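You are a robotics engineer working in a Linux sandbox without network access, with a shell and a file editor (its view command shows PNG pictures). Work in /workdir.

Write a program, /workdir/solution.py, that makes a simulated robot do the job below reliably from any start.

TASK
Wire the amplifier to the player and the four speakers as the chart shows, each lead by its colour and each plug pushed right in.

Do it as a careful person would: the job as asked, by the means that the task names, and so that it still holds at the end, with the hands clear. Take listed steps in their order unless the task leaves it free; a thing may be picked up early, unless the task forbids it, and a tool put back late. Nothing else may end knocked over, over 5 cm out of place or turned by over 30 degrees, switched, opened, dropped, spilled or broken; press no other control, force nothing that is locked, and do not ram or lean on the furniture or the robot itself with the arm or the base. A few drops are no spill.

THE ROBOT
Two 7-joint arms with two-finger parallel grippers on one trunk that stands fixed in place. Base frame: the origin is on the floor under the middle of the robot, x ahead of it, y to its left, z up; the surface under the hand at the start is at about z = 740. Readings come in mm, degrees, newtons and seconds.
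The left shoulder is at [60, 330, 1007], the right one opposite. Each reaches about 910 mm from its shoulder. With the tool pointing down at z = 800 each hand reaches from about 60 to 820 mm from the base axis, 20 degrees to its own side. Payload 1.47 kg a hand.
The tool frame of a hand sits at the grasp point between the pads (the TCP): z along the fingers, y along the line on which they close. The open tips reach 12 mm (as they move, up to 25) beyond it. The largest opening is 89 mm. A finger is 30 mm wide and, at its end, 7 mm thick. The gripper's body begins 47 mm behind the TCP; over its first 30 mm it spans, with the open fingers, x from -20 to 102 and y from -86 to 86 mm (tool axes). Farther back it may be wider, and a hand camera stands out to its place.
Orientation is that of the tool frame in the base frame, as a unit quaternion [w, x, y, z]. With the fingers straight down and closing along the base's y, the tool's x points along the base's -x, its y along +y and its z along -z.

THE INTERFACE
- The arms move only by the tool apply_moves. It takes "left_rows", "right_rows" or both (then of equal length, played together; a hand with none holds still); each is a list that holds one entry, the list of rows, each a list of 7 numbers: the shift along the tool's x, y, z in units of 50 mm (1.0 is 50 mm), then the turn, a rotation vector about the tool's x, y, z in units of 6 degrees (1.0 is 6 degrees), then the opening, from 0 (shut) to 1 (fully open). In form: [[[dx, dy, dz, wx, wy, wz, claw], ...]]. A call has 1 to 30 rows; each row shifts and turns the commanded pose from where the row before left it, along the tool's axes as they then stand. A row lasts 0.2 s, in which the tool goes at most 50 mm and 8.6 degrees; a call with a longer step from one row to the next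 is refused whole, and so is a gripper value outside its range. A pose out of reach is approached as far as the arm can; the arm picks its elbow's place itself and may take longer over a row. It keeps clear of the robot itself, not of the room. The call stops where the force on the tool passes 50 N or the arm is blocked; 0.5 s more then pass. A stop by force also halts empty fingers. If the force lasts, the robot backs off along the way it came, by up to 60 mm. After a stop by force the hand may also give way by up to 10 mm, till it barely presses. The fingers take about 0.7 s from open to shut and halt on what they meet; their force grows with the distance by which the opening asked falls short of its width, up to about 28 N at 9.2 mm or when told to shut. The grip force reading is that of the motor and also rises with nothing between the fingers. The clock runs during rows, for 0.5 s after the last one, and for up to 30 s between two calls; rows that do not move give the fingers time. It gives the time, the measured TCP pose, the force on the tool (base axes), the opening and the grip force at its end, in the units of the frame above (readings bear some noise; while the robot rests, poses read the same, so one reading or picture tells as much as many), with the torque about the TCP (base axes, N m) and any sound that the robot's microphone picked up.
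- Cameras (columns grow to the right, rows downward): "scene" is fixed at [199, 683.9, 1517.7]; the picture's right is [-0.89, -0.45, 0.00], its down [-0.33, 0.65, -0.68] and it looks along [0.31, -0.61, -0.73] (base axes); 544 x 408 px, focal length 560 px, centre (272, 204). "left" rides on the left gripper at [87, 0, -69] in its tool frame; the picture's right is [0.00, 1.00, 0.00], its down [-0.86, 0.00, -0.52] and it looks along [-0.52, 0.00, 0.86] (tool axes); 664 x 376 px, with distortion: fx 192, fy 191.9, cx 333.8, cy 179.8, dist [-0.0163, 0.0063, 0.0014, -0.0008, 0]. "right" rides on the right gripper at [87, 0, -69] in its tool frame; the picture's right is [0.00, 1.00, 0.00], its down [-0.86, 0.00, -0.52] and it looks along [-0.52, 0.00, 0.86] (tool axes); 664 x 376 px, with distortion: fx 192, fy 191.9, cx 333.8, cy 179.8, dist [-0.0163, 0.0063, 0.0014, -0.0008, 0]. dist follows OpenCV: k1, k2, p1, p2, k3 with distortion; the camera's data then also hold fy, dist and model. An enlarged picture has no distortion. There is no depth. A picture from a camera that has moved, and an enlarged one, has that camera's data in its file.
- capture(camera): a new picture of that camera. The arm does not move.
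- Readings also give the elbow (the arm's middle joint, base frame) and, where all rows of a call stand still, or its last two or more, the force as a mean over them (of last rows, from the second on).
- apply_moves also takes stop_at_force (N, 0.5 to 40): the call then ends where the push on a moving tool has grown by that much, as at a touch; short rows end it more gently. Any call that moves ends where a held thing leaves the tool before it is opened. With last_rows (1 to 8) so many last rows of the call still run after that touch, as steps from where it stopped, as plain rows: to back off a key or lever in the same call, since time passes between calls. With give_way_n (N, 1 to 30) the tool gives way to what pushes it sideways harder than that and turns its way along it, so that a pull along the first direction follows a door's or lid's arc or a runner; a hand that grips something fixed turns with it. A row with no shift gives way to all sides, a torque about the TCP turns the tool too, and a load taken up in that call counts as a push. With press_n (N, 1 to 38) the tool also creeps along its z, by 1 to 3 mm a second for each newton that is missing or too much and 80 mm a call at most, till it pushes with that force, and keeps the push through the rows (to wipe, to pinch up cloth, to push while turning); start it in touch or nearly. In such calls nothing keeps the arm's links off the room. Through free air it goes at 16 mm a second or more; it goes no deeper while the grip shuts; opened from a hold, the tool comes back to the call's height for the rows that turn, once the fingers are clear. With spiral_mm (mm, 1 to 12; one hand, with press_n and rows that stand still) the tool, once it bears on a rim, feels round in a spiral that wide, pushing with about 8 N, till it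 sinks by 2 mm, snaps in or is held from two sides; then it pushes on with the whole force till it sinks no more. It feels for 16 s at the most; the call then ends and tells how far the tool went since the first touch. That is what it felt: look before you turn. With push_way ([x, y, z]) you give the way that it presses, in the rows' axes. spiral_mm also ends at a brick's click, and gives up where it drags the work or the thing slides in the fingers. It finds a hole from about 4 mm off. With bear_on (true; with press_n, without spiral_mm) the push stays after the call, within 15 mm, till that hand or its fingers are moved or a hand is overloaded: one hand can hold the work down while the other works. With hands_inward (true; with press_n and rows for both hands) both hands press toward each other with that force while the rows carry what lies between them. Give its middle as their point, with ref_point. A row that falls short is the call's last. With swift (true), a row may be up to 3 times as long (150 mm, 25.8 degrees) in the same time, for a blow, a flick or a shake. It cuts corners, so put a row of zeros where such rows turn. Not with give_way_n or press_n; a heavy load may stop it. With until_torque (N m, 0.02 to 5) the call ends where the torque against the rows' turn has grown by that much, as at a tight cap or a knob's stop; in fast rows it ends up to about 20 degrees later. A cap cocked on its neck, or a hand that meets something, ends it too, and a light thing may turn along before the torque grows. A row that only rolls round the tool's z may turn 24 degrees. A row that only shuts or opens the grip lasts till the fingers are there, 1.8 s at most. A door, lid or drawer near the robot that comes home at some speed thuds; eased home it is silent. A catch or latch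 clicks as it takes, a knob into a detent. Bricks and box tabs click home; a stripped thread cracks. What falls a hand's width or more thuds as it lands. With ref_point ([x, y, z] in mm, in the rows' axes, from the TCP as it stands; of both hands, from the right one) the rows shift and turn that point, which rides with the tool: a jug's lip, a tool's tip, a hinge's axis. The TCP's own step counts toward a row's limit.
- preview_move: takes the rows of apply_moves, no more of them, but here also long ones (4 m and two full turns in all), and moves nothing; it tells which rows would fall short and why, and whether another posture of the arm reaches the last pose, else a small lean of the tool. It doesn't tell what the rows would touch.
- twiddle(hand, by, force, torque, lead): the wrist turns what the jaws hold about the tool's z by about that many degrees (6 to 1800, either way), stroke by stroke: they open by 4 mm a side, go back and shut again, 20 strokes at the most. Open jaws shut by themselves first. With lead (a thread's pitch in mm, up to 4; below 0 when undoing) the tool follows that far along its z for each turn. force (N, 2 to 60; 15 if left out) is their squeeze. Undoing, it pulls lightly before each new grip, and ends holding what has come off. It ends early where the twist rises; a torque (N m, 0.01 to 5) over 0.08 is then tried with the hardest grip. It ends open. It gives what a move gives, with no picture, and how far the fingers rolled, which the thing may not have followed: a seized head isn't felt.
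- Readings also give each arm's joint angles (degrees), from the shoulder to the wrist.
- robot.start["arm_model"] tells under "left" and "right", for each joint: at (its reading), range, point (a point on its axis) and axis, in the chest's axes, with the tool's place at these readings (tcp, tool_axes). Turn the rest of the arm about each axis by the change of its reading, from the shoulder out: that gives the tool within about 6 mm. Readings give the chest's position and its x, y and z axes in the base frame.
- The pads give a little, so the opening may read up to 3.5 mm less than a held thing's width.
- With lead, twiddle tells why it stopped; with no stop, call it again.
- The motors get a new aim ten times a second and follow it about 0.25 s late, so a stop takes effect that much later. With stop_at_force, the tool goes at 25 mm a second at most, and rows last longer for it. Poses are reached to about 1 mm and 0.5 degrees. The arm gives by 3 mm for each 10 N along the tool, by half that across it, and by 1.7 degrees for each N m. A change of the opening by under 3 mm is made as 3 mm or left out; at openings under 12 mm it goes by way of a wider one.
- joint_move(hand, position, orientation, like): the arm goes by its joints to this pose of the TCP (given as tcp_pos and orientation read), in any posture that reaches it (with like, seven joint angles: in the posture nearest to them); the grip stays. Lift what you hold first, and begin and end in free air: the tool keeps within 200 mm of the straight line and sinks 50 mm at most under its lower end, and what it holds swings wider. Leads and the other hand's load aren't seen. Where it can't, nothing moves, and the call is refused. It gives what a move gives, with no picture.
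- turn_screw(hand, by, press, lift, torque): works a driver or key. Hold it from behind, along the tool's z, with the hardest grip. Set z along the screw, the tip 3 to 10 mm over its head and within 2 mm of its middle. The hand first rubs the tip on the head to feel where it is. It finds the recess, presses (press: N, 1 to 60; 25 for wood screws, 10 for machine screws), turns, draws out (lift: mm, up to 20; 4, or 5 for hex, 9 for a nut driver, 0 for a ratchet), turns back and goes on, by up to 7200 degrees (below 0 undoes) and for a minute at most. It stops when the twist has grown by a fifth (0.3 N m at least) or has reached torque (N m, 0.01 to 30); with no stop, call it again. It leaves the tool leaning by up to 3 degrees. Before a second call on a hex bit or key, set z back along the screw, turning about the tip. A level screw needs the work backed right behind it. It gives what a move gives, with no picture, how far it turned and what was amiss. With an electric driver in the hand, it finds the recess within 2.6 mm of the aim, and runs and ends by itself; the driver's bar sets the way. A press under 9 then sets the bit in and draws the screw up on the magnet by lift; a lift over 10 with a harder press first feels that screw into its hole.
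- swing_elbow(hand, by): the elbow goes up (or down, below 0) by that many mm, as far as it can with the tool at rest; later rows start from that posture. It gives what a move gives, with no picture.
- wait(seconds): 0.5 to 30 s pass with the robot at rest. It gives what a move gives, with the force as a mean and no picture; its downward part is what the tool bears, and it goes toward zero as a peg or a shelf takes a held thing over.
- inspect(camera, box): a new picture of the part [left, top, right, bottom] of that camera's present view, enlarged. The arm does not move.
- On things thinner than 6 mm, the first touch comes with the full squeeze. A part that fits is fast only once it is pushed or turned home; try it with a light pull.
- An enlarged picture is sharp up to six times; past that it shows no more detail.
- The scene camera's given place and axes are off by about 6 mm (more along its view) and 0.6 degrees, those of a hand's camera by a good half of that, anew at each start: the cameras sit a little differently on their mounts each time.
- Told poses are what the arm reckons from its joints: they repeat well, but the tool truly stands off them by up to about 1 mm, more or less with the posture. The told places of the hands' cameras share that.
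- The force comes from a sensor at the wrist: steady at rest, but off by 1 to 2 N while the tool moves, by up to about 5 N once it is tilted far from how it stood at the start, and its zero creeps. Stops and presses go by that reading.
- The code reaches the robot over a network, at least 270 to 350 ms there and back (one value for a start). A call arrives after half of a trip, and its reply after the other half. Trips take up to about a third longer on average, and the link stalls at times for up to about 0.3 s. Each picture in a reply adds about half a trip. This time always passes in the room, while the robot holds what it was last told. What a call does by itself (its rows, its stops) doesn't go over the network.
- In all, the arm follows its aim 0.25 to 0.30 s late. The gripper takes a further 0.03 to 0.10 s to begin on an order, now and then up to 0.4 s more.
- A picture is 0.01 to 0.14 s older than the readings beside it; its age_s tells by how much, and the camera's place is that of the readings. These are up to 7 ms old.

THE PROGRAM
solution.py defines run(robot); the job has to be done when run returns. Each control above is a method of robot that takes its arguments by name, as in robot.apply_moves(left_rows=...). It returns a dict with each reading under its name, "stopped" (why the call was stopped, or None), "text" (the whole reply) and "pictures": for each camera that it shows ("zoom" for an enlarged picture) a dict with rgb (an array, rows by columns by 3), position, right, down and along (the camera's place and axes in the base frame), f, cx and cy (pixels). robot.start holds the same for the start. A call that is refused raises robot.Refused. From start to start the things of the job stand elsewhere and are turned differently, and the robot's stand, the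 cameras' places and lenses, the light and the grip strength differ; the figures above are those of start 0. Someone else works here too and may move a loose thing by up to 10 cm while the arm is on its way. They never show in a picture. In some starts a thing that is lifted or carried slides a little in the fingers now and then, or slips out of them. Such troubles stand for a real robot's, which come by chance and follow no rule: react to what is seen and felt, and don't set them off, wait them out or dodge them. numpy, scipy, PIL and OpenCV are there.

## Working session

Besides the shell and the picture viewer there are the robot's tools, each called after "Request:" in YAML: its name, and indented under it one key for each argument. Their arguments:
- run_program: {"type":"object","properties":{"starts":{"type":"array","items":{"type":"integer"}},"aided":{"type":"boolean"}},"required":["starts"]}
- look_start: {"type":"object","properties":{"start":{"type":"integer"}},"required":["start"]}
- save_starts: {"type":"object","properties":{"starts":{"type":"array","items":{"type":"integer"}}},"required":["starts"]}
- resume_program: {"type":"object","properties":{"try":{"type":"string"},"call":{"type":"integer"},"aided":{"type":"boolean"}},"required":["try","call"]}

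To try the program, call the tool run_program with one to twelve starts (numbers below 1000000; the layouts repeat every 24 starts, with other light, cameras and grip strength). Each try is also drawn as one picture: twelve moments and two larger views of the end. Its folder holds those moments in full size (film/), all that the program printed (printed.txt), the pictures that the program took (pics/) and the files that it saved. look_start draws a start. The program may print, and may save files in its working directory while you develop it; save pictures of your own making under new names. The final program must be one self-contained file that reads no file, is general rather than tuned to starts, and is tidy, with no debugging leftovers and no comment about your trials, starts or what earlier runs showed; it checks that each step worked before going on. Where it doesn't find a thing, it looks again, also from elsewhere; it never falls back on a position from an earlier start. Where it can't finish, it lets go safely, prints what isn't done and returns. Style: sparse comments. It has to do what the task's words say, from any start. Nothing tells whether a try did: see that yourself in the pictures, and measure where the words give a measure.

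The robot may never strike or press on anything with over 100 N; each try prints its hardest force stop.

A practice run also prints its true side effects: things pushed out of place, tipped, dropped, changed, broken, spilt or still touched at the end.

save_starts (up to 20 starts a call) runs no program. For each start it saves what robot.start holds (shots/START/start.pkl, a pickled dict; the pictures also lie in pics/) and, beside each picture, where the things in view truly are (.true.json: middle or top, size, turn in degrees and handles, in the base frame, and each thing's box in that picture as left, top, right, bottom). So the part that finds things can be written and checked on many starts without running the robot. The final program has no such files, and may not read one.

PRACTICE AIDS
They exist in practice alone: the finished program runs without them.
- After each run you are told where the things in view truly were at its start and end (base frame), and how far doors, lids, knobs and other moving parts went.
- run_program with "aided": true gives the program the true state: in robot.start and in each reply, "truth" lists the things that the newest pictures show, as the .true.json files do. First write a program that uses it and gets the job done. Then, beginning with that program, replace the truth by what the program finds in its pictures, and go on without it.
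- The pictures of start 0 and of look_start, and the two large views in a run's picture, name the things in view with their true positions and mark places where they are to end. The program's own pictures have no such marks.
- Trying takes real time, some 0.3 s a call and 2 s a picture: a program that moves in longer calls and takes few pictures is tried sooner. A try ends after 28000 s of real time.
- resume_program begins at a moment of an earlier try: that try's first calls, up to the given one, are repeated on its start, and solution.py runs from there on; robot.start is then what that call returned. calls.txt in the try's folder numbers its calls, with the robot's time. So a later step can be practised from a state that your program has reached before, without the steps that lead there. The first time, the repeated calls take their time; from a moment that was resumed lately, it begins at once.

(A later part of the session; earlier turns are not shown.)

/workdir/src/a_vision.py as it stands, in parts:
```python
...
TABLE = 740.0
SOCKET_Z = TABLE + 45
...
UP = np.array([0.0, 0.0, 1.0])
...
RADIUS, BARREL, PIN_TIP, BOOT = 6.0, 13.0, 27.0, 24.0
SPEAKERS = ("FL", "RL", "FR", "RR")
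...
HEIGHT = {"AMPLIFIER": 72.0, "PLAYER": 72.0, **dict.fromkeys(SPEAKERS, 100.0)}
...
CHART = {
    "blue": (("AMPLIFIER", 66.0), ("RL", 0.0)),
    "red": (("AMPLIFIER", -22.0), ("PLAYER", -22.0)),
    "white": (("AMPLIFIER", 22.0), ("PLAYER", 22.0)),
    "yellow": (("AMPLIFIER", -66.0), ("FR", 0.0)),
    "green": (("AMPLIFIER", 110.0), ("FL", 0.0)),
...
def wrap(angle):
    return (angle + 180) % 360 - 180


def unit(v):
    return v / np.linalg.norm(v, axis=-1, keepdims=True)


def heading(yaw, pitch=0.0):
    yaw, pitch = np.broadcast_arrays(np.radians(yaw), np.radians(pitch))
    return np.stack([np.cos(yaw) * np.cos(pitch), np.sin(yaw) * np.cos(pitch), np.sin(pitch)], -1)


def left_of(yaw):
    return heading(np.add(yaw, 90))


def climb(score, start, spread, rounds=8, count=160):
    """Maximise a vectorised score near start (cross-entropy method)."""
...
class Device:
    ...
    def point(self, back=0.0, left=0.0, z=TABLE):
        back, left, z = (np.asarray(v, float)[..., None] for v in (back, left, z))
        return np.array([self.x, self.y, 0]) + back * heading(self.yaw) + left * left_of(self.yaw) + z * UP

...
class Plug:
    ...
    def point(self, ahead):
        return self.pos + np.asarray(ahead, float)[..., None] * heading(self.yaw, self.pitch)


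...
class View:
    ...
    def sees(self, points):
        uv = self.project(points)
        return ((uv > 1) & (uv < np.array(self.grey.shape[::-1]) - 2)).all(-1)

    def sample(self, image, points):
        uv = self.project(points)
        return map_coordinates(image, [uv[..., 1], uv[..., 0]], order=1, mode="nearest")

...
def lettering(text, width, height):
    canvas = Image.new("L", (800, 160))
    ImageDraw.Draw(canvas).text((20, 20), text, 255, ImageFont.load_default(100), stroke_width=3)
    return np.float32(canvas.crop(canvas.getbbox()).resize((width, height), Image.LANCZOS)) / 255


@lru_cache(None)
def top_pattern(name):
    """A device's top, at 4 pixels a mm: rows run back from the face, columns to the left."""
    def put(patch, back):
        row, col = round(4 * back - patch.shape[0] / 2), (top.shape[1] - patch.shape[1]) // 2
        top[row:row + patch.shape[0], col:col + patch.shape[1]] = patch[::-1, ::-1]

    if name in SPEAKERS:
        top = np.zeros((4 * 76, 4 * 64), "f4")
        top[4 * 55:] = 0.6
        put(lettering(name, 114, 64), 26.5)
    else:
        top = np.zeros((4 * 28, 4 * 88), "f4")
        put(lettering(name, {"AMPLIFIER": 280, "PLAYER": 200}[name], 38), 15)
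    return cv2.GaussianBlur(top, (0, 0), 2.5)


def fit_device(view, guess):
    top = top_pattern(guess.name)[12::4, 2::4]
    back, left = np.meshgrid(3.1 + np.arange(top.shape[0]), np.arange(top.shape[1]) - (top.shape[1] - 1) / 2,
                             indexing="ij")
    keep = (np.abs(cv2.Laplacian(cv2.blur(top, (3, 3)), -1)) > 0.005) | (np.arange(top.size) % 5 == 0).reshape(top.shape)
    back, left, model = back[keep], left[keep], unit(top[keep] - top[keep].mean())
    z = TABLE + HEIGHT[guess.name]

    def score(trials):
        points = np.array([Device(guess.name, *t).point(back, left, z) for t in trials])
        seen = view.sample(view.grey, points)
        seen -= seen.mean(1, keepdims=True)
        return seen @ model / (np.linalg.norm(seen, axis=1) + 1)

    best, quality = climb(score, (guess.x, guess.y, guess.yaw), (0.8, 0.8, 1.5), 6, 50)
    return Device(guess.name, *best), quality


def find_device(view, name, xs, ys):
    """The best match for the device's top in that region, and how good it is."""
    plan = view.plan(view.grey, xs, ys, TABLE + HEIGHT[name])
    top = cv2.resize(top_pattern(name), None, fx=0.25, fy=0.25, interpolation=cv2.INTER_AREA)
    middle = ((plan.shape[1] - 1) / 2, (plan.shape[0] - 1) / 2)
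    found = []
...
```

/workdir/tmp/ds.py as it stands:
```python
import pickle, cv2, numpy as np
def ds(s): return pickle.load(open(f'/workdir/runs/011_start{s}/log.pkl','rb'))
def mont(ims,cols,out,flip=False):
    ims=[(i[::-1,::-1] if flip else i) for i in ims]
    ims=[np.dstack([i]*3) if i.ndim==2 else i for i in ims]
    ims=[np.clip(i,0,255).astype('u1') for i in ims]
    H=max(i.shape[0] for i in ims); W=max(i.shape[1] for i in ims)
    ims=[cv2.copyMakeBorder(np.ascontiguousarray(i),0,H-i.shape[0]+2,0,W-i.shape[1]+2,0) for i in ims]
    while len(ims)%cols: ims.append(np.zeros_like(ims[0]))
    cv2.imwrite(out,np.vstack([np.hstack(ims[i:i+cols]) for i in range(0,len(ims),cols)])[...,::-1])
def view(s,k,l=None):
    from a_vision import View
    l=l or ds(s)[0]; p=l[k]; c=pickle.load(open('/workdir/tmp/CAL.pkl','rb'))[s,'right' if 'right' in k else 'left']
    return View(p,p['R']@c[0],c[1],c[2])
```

View /workdir/tmp/m0.png

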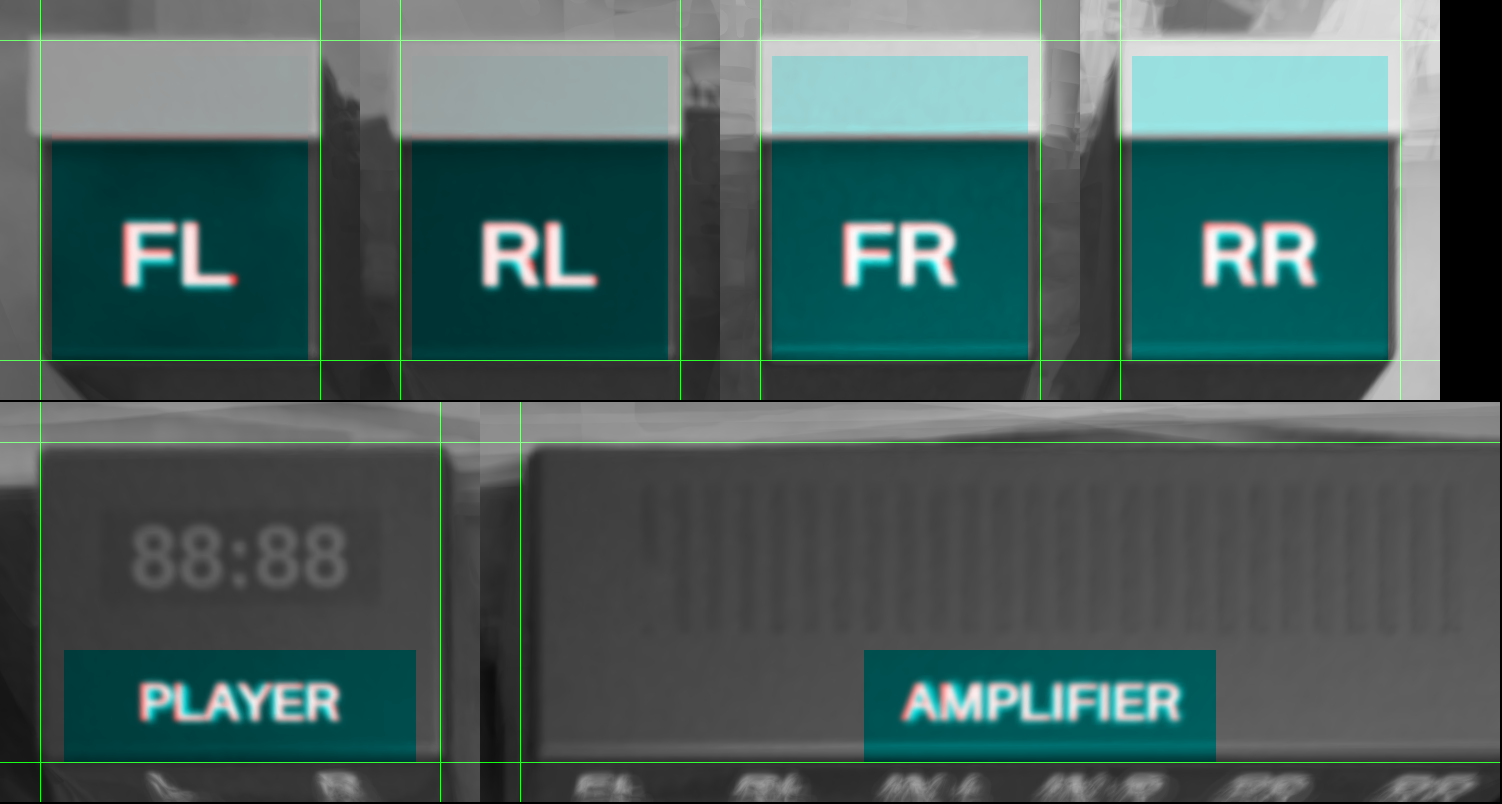

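```bash
cd /workdir; python - <<'E'
s=open('src/a_vision.py').read()
s=s[:s.index('@lru_cache(None)\ndef top_pattern')]
s+='''@lru_cache(None)
def top_pattern(name):
    """A device's top, at 1 pixel a mm: rows run back from the face, columns to the left."""
    speaker = name in SPEAKERS
    top = np.zeros((4 * 76, 4 * 64) if speaker else (4 * 28, 4 * 88), "f4")
    top[4 * 56:] = 0.7
    text = lettering(name, *{"AMPLIFIER": (276, 38), "PLAYER": (198, 38)}.get(name, (112, 64)))
    row, col = (105 if speaker else 58) - text.shape[0] // 2, (top.shape[1] - text.shape[1]) // 2 - 3 * speaker
    top[row:row + text.shape[0], col:col + text.shape[1]] = text[::-1, ::-1]
    return cv2.resize(cv2.GaussianBlur(top, (0, 0), 2.5), None, fx=0.25, fy=0.25, interpolation=cv2.INTER_AREA)


def fit_device(view, guess, label_only=False):
    """Refine a device's place by its top. Also gives the match, 1 at best."""
    top = top_pattern(guess.name)
    back, left = np.indices(top.shape) + np.array([0.5, 0.5 - top.shape[1] / 2])[:, None, None]
    busy = np.abs(cv2.Laplacian(cv2.blur(top, (3, 3)), -1)) > 0.005
    keep = (busy | (np.arange(top.size).reshape(top.shape) % 5 == 0)) & (back > 4)
    if label_only:
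        keep = (np.abs(back - 26) < 11) & (np.abs(left) < 18)
    back, left, model = back[keep], left[keep], unit(top[keep] - top[keep].mean())
    z = TABLE + HEIGHT[guess.name]

    def score(trials):
        seen = view.sample(view.grey, np.array([Device(guess.name, *t).point(back, left, z) for t in trials]))
        seen -= seen.mean(1, keepdims=True)
        return seen @ model / (np.linalg.norm(seen, axis=1) + 1)

    best, quality = climb(score, (guess.x, guess.y, guess.yaw), (0.8, 0.8, 1.5), 6, 50)
    return Device(guess.name, *best), quality


def match_turned(plan, pattern, anchor, yaws, count, normalise):
    """The best matches of a pattern in a plan, as (value, row, column, yaw) of its anchor pixel."""
    reach = int(np.hypot(*np.maximum(anchor, np.subtract(pattern.shape, anchor)))) + 1
    best, best_yaw = np.full(plan.shape, -9, "f4"), np.zeros(plan.shape)
    for yaw in yaws:
        turn = cv2.getRotationMatrix2D(anchor[::-1], yaw, 1)
        turn[:, 2] += reach - np.array(anchor[::-1])
        kernel, mask = (cv2.warpAffine(a, turn, (2 * reach + 1,) * 2) for a in (pattern, np.ones_like(pattern)))
        if normalise:
            mask /= mask.sum()
            kernel = (kernel / max(mask.max(), 1e-9) - pattern.mean() * mask / mask.max() ** 2) * mask.max() ** 2
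            spread = cv2.filter2D(plan ** 2, -1, mask) - cv2.filter2D(plan, -1, mask) ** 2
            kernel /= pattern.std()
        value = cv2.filter2D(plan, -1, kernel)
        if normalise:
            value /= np.sqrt(np.maximum(spread, 200))
        best_yaw[value > best] = yaw
        best = np.maximum(best, value)
    found = []
    for _ in range(count):
        row, col = np.unravel_index(best.argmax(), best.shape)
        found.append((float(best[row, col]), row, col, best_yaw[row, col]))
        cv2.circle(best, (int(col), int(row)), min(pattern.shape) // 3, -9, -1)
    return found


def find_devices(view, xs, ys):
    """The devices whose tops show whole in the view: name -> (device, match)."""
    found = {}
    for kind in ("AMPLIFIER", "PLAYER", "RL"):
        top, z = top_pattern(kind), TABLE + HEIGHT[kind]
        anchor = ((top.shape[0] - 1) / 2, (top.shape[1] - 1) / 2)
        yaws, count = (range(-48, 49, 8), 4) if kind in SPEAKERS else (range(-30, 31, 4), 2)
        for value, row, col, yaw in match_turned(view.plan(view.grey, xs, ys, z), top, anchor, yaws, count, True):
            if value < 0.55:
                break
            x, y, _ = np.array([xs[row], ys[col], 0]) - top.shape[0] / 2 * heading(yaw)
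            device, quality = fit_device(view, Device(kind, x, y, yaw))
            if kind in SPEAKERS and quality > 0.7:
                labels = {name: fit_device(view, Device(name, device.x, device.y, device.yaw), True)[1]
                          for name in SPEAKERS}
                device.name = max(labels, key=labels.get)
                device, quality = fit_device(view, device)
                quality = min(quality, labels[device.name])
            whole = view.sees(device.point([5, 5, top.shape[0] - 12], [-30, 30, 0], z)).all()
            if whole and quality > max(0.76, found.get(device.name, (0, 0))[1]):
                found[device.name] = device, quality
    return found


@lru_cache(None)
def plug_pattern():
    ahead, side = np.mgrid[-40:31, -15:16]
    side = np.abs(side)
    parts = ((1.0, (np.abs(ahead) <= 12) & (side <= 4)),
             (0.25, (ahead <= -16) & (ahead >= -32) & (side <= 1)),
             (-0.6, (np.abs(ahead) <= 12) & (side >= 10) & (side <= 12)),
             (-0.3, (ahead <= -19) & (ahead >= -30) & (side >= 6) & (side <= 8)),
             (-0.6, (ahead >= 19) & (ahead <= 26) & (side <= 6)))
    return np.float32(sum(weight * part / part.sum() for weight, part in parts))


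def find_plugs(view, colour, xs, ys, count=4):
    """Things shaped like a plug of that colour, placed as if they lay on the table."""
    z = TABLE + RADIUS
    plan = view.plan(view.ink(colour), xs, ys, z)
    return [Plug(np.array([xs[row], ys[col], z]), wrap(yaw), 0.0, value)
            for value, row, col, yaw in match_turned(plan, plug_pattern(), (40, 15), range(0, 360, 10), count, False)
            if value > 0.62]


def barrel_outline(origin, trials):
    """Points on the barrel's outline as seen from origin, and the way out at each."""
    pos, axis = trials[:, None, :3], heading(trials[:, 3], trials[:, 4])[:, None]
    sight = unit(pos - origin)
    side = unit(np.cross(axis, sight))
    rise = np.cross(axis, side) * np.sign((axis * sight).sum(-1, keepdims=True))
    along = np.linspace(-11, 11, 10)[:, None]
    front, rear = np.linspace(-0.8, 0.8, 10)[:, None], np.array([-0.8, -0.72, 0.72, 0.8])[:, None]
    parts = [(along * axis + k * RADIUS * side, k * side) for k in (1, -1)]
    for end, across in ((1, front), (-1, rear)):
        rim = RADIUS * (across * side + end * np.sqrt(1 - across ** 2) * rise)
        parts.append((end * BARREL * axis + rim, end * axis))
    return (pos + np.concatenate([p for p, _ in parts], 1),
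            np.concatenate([np.broadcast_to(n, p.shape) for p, n in parts], 1))


def fit_plug(views, colour, guess, spread):
    inks = [view.ink(colour) for view in views]

    def score(trials, reach):
        total = -0.0002 * np.abs(trials[:, 4])
        for view, ink in zip(views, inks):
            points, out = barrel_outline(view.origin, trials)
            total += (view.sample(ink, points - reach * out) - view.sample(ink, points + reach * out)).mean(1)
        return total / len(views)

    best, _ = climb(lambda t: score(t, 1.6), (*guess.pos, guess.yaw, guess.pitch), spread)
    best, quality = climb(lambda t: score(t, 0.6), best, 0.35 * np.array(spread))
    return Plug(best[:3], wrap(best[3]), best[4], quality)


def crossing(lines):
    """The point nearest to lines given as (point, direction)."""
    weights = [np.eye(3) - np.outer(unit(d), unit(d)) for _, d in lines]
    return np.linalg.solve(sum(weights), sum(w @ p for w, (p, _) in zip(weights, lines)))


def fit_socket(view, guess, yaw, visible=None):
    """The middle of the ring near guess, on its level, and how clearly it shows."""
    angles = np.linspace(0, 2 * np.pi, 48, endpoint=False)[:, None]
    spokes = np.cos(angles) * left_of(yaw) + np.sin(angles) * UP
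    spokes, radii = np.vstack([spokes, spokes[::3]]), np.repeat([8.1, 2.8], [48, 16])[:, None]
    steps = np.array([heading(yaw), left_of(yaw)])
    image = np.log(view.grey + 10)

    def score(trials):
        middle = guess + (trials @ steps)[:, None]
        inner, ring, outer = (view.sample(image, middle + (radii + d) * spokes) for d in (-1.2, 0, 1.2))
        weight = np.ones(ring.shape) if visible is None else visible(middle + radii * spokes)
        return (np.clip(ring - np.maximum(inner, outer), -0.1, 0.25) * weight).sum(1) / (weight.sum(1) + 8) / 0.25

    grid = np.mgrid[-12:12.1:0.6, -8:8.1:0.5].reshape(2, -1).T
    best, quality = climb(score, grid[score(grid).argmax()], (0.5, 0.4), 3, 60)
    return guess + best @ steps, quality
'''
s=s.replace('''            mask /= mask.sum()
            kernel = (kernel / max(mask.max(), 1e-9) - pattern.mean() * mask / mask.max() ** 2) * mask.max() ** 2
            spread = cv2.filter2D(plan ** 2, -1, mask) - cv2.filter2D(plan, -1, mask) ** 2
            kernel /= pattern.std()
        value = cv2.filter2D(plan, -1, kernel)
        if normalise:
            value /= np.sqrt(np.maximum(spread, 200))
''','''            mean, square = (cv2.filter2D(a, -1, mask / pattern.size) for a in (plan, plan ** 2))
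            value = (value / pattern.size - mean * pattern.mean()) / pattern.std()
            value /= np.sqrt(np.maximum(square - mean ** 2, 200))
''').replace('''        if normalise:
            mean, square''','''        value = cv2.filter2D(plan, -1, kernel)
        if normalise:
            mean, square''')
open('src/a_vision.py','w').write(s)
E
cat > tmp/t2.py <<'E'
import sys,time; sys.path[:0]=['tmp','src']
from ds import *
from a_vision import *
for s in range(12):
    l,T=ds(s); D={}; o=[]; t=time.time()
    for k in ('dev_left1','dev_left0','dev_right1','dev_right0'):
        v=view(s,k,l)
        for n,(d,q) in find_devices(v,np.arange(330.,720),np.arange(-450.,650)).items():
            o.append('%s(%.0f,%.0f,%.0f)%.2f'%(n[:3],d.x,d.y,d.yaw,q))
            if q>D.get(n,(0,0))[1]: D[n]=d,q
    print(s,*o,round(time.time()-t,1))
    o=[]
    for k in ('cal_left','cal_right','lead_left','lead_right'):
        v=view(s,k,l)
        for c,ends in CHART.items():
            for n,off in ends:
                if n in D and k[:3]=='cal' and s<4:
                    d=D[n][0]; g=d.point(0,off,SOCKET_Z)
                    if v.sees(g-15*UP) and v.sees(g+10*UP):
                        p,q=fit_socket(v,g,d.yaw); o.append('%s%.0f:%s %.2f'%(n[:2],off,(p-g)[:2].round(1),q))
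    print('     ',*o)
    o=[]
    for k in ('lead_left','lead_right'):
        v=view(s,k,l)
        for c in CHART:
            for p in find_plugs(v,c,np.arange(170.,min(d.x for n,(d,q) in D.items() if n in('AMPLIFIER','PLAYER'))),np.arange(-250.,450)):
                e=min([np.linalg.norm(p.pos-t['centre']) for t in T if t['name'].startswith(c)]+[99])
                o.append('%s%.0f/%.2f'%(c[0],e,p.score))
        o.append('|')
    print('     ',*o)
E
python tmp/t2.py
```

```text
0 RL(432,323,1)0.96 FL(468,432,-2)0.95 AMP(483,138,-0)0.94 PLA(457,-67,-4)0.90 RL(432,323,1)0.96 AMP(487,142,0)0.94 PLA(461,-64,-4)0.92 FR(474,-181,4)0.97 RR(471,-280,-5)0.95 FR(474,-181,4)0.96 9.7
      PL-22:[-0.7 -1.1] 0.40 PL22:[-0.6 -0.6] 0.40
      b2/1.23 b2/1.22 b11/0.86 b9/0.85 r4/1.20 r4/1.19 r13/0.90 r61/0.88 w1/1.43 w2/1.38 w10/1.05 w12/1.02 y3/1.22 y12/0.86 y8/0.85 y99/0.74 g2/1.22 g10/0.85 g11/0.82 g21/0.68 p99/1.20 p99/0.89 p99/0.84 p99/0.69 | b2/1.23 b2/1.23 b8/0.91 b8/0.89 r1/1.23 r3/1.22 r8/0.94 r11/0.85 w5/1.50 w5/1.44 w5/1.05 w5/1.04 y1/1.19 y10/0.83 y10/0.82 y99/0.74 g3/1.22 g7/0.94 g14/0.85 g55/0.71 p99/1.20 p99/0.91 p99/0.82 p99/0.71 |
1 RL(467,327,4)0.96 FL(479,424,7)0.95 AMP(470,133,-0)0.93 PLA(463,-65,-2)0.89 RL(467,327,5)0.96 AMP(470,133,-1)0.91 PLA(461,-63,-2)0.91 FR(476,-174,-0)0.97 RR(438,-276,-10)0.95 FR(476,-174,-0)0.96 9.5
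      AM66:[-2.1 -1.9] 0.31 AM-22:[-1.9  2.2] 0.32 AM22:[-2.   0.2] 0.35 AM-66:[-1.9  4.6] 0.34 AM110:[-2. -4.] 0.35 AM-110:[-3.2  2.5] 0.01 AM-22:[ 4.  -0.3] -0.00 PL-22:[-0.3 -0.5] 0.36 PL22:[-0.6 -0.3] 0.35 AM-66:[-1.3  2.5] 0.35 AM-110:[-1.5  4.5] 0.35
      b3/1.23 b3/1.22 b7/0.94 b7/0.90 r4/1.22 r4/1.20 r99/0.95 r6/0.87 w0/1.40 w1/1.40 w10/1.07 w11/1.06 y3/1.22 y3/1.22 y13/0.87 y13/0.86 g1/1.21 g1/1.15 g9/0.88 g11/0.86 p99/1.21 p99/0.91 p99/0.84 p99/0.65 | b1/1.22 b0/1.21 b10/0.89 b10/0.85 r3/1.23 r4/1.21 r99/0.93 r6/0.90 w3/1.47 w1/1.41 w8/1.09 w11/0.94 y2/1.22 y1/1.22 y8/0.85 y11/0.85 g1/1.22 g2/1.17 g9/0.88 g9/0.86 p99/1.21 p99/0.88 p99/0.85 p99/0.70 |
2 RL(508,337,-13)0.96 FL(510,433,-2)0.95 AMP(537,139,0)0.91 PLA(517,-70,-4)0.88 RL(509,337,-13)0.96 AMP(536,141,-0)0.91 PLA(515,-69,-5)0.92 FR(518,-182,-3)0.97 RR(531,-276,-2)0.95 FR(518,-182,-4)0.97 9.6
     
      b1/1.22 b1/1.21 b10/0.85 b10/0.84 r3/1.16 r4/1.08 r99/0.99 r99/0.91 w2/1.44 w2/1.41 w12/1.07 w8/1.04 y2/1.21 y3/1.21 y13/0.90 y12/0.89 g3/1.24 g2/1.23 g7/0.88 g8/0.85 p99/1.22 p99/1.21 p99/0.87 p99/0.85 | b1/1.21 b2/1.20 b99/0.85 b12/0.84 r1/1.20 r3/1.15 r99/0.96 r99/0.88 w4/1.50 w5/1.43 w5/1.07 w6/1.00 y1/1.23 y4/1.22 y6/0.94 y99/0.89 g3/1.22 g4/0.99 g7/0.94 g21/0.88 p99/1.24 p99/1.23 p99/0.85 p99/0.83 |
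3 RL(467,321,4)0.96 FL(484,426,-0)0.95 AMP(471,136,-3)0.93 PLA(485,-68,0)0.88 RL(467,321,4)0.96 AMP(471,137,-3)0.92 PLA(485,-67,0)0.91 FR(485,-180,0)0.96 RR(485,-275,0)0.96 FR(485,-180,0)0.96 9.5
      AM66:[-0.8 -2.4] 0.32 AM-22:[-0.6  1.8] 0.33 AM22:[-0.6 -0.2] 0.33 AM-66:[-0.6  4.1] 0.33 AM110:[-0.8 -4.4] 0.33 AM-110:[1.6 3.7] 0.00 AM-22:[ 4.1 -2.9] -0.01 AM-66:[-1.2  2.3] 0.31 AM-110:[-1.   4.4] 0.31
      b4/1.23 b2/1.21 b6/0.93 b8/0.87 r4/1.22 r2/1.19 r99/0.93 r6/0.90 w1/1.43 w1/1.37 w10/1.00 w12/0.97 y2/1.22 y3/1.21 y7/0.93 y13/0.88 | b1/1.21 b1/1.19 b11/0.88 b9/0.88 r2/1.24 r3/1.23 r7/0.88 r9/0.84 w1/1.49 w2/1.40 w9/1.15 w11/1.10 y3/1.24 y2/1.23 y7/0.89 y12/0.86 p99/1.22 p99/0.88 p99/0.81 p99/0.66 |
4 FL(482,366,2)0.95 AMP(560,135,-6)0.91 PLA(583,-69,0)0.86 AMP(558,139,-5)0.88 PLA(583,-65,0)0.89 FR(562,-171,1)0.95 PLA(583,-65,-0)0.89 RR(558,-280,-3)0.94 FR(562,-171,1)0.95 9.6
     
      b1/1.18 b1/1.11 b99/1.00 b99/0.89 r4/1.14 r5/1.07 r99/0.98 r90/0.93 w4/1.42 w4/1.39 w6/1.07 w6/0.97 y4/1.19 y3/1.18 y7/0.87 y99/0.87 g2/1.21 g2/1.20 g9/0.85 g9/0.85 p99/1.23 p99/1.22 p99/0.90 p99/0.89 | b4/1.21 b5/1.17 b99/0.98 b8/0.88 r3/1.18 r4/1.14 r99/0.90 r99/0.89 w6/1.48 w4/1.45 w5/1.09 w99/1.04 y1/1.19 y2/1.17 y10/0.87 y10/0.86 g4/1.22 g4/1.22 g8/0.92 g8/0.91 p99/1.23 p99/1.22 p99/0.85 p99/0.84 |
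5 RL(520,317,14)0.96 FL(536,425,0)0.95 AMP(535,138,-0)0.93 PLA(501,-74,1)0.90 RL(520,317,14)0.96 AMP(535,143,-0)0.90 PLA(501,-68,-0)0.93 FR(495,-184,8)0.97 RR(521,-273,-17)0.96 FR(495,-184,8)0.97 9.7
     
      b1/1.22 b1/0.95 b99/0.91 b99/0.86 r6/1.16 r6/1.10 r99/1.00 r4/0.91 w1/1.37 w1/1.35 w99/1.10 w11/1.07 y4/1.21 y4/1.20 y6/0.90 y14/0.88 g1/1.19 g1/1.19 g9/0.83 g9/0.82 p99/1.21 p99/1.21 p99/0.86 p99/0.83 | b3/1.20 b99/0.99 b1/0.94 b14/0.91 r1/1.20 r2/1.16 r99/0.93 r99/0.87 w5/1.49 w5/1.48 w15/1.00 w5/0.98 y3/1.21 y2/1.21 y8/0.95 y9/0.84 g7/1.02 g4/1.00 g3/0.95 g6/0.81 p99/1.23 p99/1.23 p99/0.94 p99/0.84 |
6 RL(486,332,-0)0.96 FL(485,427,0)0.96 AMP(471,135,7)0.93 PLA(488,-67,1)0.89 RL(486,332,-0)0.97 AMP(471,136,6)0.93 PLA(487,-68,-0)0.93 FR(483,-176,-3)0.97 FR(483,-176,-3)0.97 RR(403,-269,-6)0.94 10.1
     
      b3/1.24 b2/1.22 b9/0.86 b11/0.85 r1/1.19 r1/1.16 r52/0.95 r45/0.91 w2/1.56 w3/1.49 w12/1.16 w7/1.09 y2/1.05 y9/1.01 y11/0.80 y6/0.78 g3/1.15 g2/1.14 g9/0.86 g9/0.85 p99/1.11 p99/0.97 p99/0.88 p99/0.70 | b1/1.22 b0/1.22 b11/0.84 b11/0.83 r4/1.22 r5/1.20 r99/0.90 r5/0.86 w4/1.53 w3/1.45 w7/1.16 w6/1.10 y4/1.20 y5/1.19 y5/0.89 y6/0.86 g1/1.16 g1/1.16 g9/0.88 g9/0.85 p99/1.20 p99/0.86 p99/0.83 p99/0.68 |
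7 RL(534,333,-1)0.96 FL(432,370,-5)0.95 AMP(539,137,0)0.94 PLA(540,-72,1)0.91 RL(535,333,-1)0.97 AMP(535,141,0)0.89 PLA(535,-66,0)0.91 FR(535,-179,0)0.96 PLA(536,-66,0)0.90 RR(494,-267,-0)0.96 FR(535,-179,0)0.95 10.3
     
      b4/1.23 b4/1.19 b75/0.94 b7/0.91 r6/1.20 r6/1.15 r99/1.01 r99/0.92 w3/1.46 w3/1.41 w12/1.09 w11/1.00 y4/1.20 y5/1.17 y54/0.92 y99/0.91 g4/1.20 g4/1.20 g8/0.90 g8/0.88 p99/1.23 p99/1.23 p99/0.92 p99/0.89 | b2/1.17 b3/1.10 b58/0.96 b64/0.94 r2/1.21 r3/1.16 r99/0.98 r99/0.90 w4/1.54 w4/1.54 w99/1.10 w6/1.02 y3/1.18 y2/1.12 y43/0.93 y23/0.90 g2/1.19 g2/1.18 g8/0.89 g8/0.88 p99/1.24 p99/1.24 p99/0.88 p99/0.84 |
8 FL(476,403,-22)0.96 AMP(567,140,-6)0.93 PLA(588,-68,1)0.87 AMP(564,141,-6)0.90 PLA(584,-66,-0)0.90 FR(576,-173,-1)0.96 PLA(584,-66,-0)0.90 RR(567,-275,3)0.94 FR(577,-173,-1)0.96 9.3
     
      b4/1.22 b5/1.19 b99/0.92 b99/0.89 r2/1.17 r1/1.10 r99/0.98 r99/0.90 w1/1.51 w2/1.45 w99/1.16 w11/1.08 y4/1.22 y4/1.21 y7/0.92 y7/0.91 g3/1.23 g3/1.22 g7/0.89 g7/0.88 p99/1.22 p99/1.21 p99/0.89 p99/0.87 | b1/1.22 b1/1.21 b11/0.88 b10/0.87 r4/1.19 r4/1.15 r99/0.93 r7/0.88 w6/1.53 w7/1.44 w5/1.14 w3/1.09 y0/1.20 y0/1.20 y10/0.84 y10/0.83 g2/1.20 g1/1.13 g11/1.00 g9/0.92 p99/1.24 p99/1.24 p99/0.87 p99/0.86 |
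9 RL(504,389,-7)0.97 FL(497,487,-5)0.95 AMP(525,193,3)0.94 PLA(536,-6,-3)0.90 FR(520,-123,6)0.95 AMP(523,194,3)0.87 PLA(533,-3,-4)0.90 FR(517,-123,5)0.96 RR(533,-225,-0)0.95 FR(517,-123,5)0.96 9.9
     
      b3/1.22 b4/1.20 b99/0.99 b6/0.90 r4/1.21 r3/1.21 r99/0.90 r99/0.90 w0/1.41 w1/1.33 w99/1.12 w10/1.07 y4/1.23 y4/1.22 y14/0.88 y7/0.87 g1/1.18 g3/1.17 g8/0.89 g9/0.85 p99/1.20 p99/1.20 p99/0.92 p99/0.89 | b1/1.20 b1/1.18 b99/0.98 b10/0.91 r2/1.21 r4/1.16 r99/0.92 r99/0.88 w3/1.50 w3/1.48 w13/0.96 w7/0.93 y2/1.22 y1/1.22 y99/0.86 y9/0.85 p99/1.22 p99/1.22 p99/0.87 p99/0.85 |
10 RL(485,330,-1)0.96 FL(378,355,30)0.96 AMP(485,138,-0)0.91 PLA(450,-64,-7)0.88 RL(485,330,-1)0.96 AMP(486,141,-0)0.90 PLA(452,-60,-8)0.91 FR(461,-180,3)0.96 RR(476,-277,-7)0.95 FR(461,-180,3)0.96 9.8
     
      b4/1.22 b3/1.22 b7/0.91 b8/0.86 r2/1.22 r3/1.21 r99/0.92 r14/0.87 w3/1.47 w3/1.42 w13/1.02 w7/0.96 y2/1.23 y3/1.22 y7/0.92 y8/0.86 g3/1.19 g7/0.88 g13/0.82 g23/0.66 p99/1.21 p99/0.88 p99/0.83 p99/0.68 | b3/1.20 b2/1.19 b8/0.88 b13/0.88 r1/1.23 r1/1.21 r11/0.88 r9/0.87 w4/1.54 w4/1.49 w6/1.05 w14/0.97 y2/1.22 y0/1.21 y8/0.92 y10/0.84 g3/1.18 g7/0.89 g13/0.80 g65/0.67 p99/1.22 p99/0.92 p99/0.82 p99/0.69 |
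11 AMP(568,236,-2)0.91 RL(557,425,-6)0.96 FL(565,518,6)0.94 AMP(568,236,-2)0.92 PLA(580,34,-4)0.88 AMP(568,244,-2)0.89 PLA(580,40,-4)0.92 RR(566,-178,-11)0.94 RR(566,-178,-11)0.94 9.6
     
      b4/1.21 b4/1.18 b77/0.93 b14/0.87 r5/1.18 r4/1.11 r99/0.94 r99/0.91 w6/1.41 w6/1.14 w6/1.03 w99/0.98 y4/1.19 y6/0.89 y2/0.88 y99/0.86 g4/1.18 g3/1.15 g7/0.87 g8/0.82 p99/1.24 p99/1.23 p99/0.92 p99/0.91 | b3/1.18 b4/1.16 b99/1.03 b82/0.98 r4/1.21 r4/1.16 r99/0.91 r99/0.89 w9/1.25 w99/1.02 w1/0.97 w22/0.93 y2/1.20 y99/0.90 y8/0.88 y16/0.88 g4/1.19 g4/1.18 g6/0.87 g7/0.85 p99/1.24 p99/1.24 p99/0.86 p99/0.85 |
```

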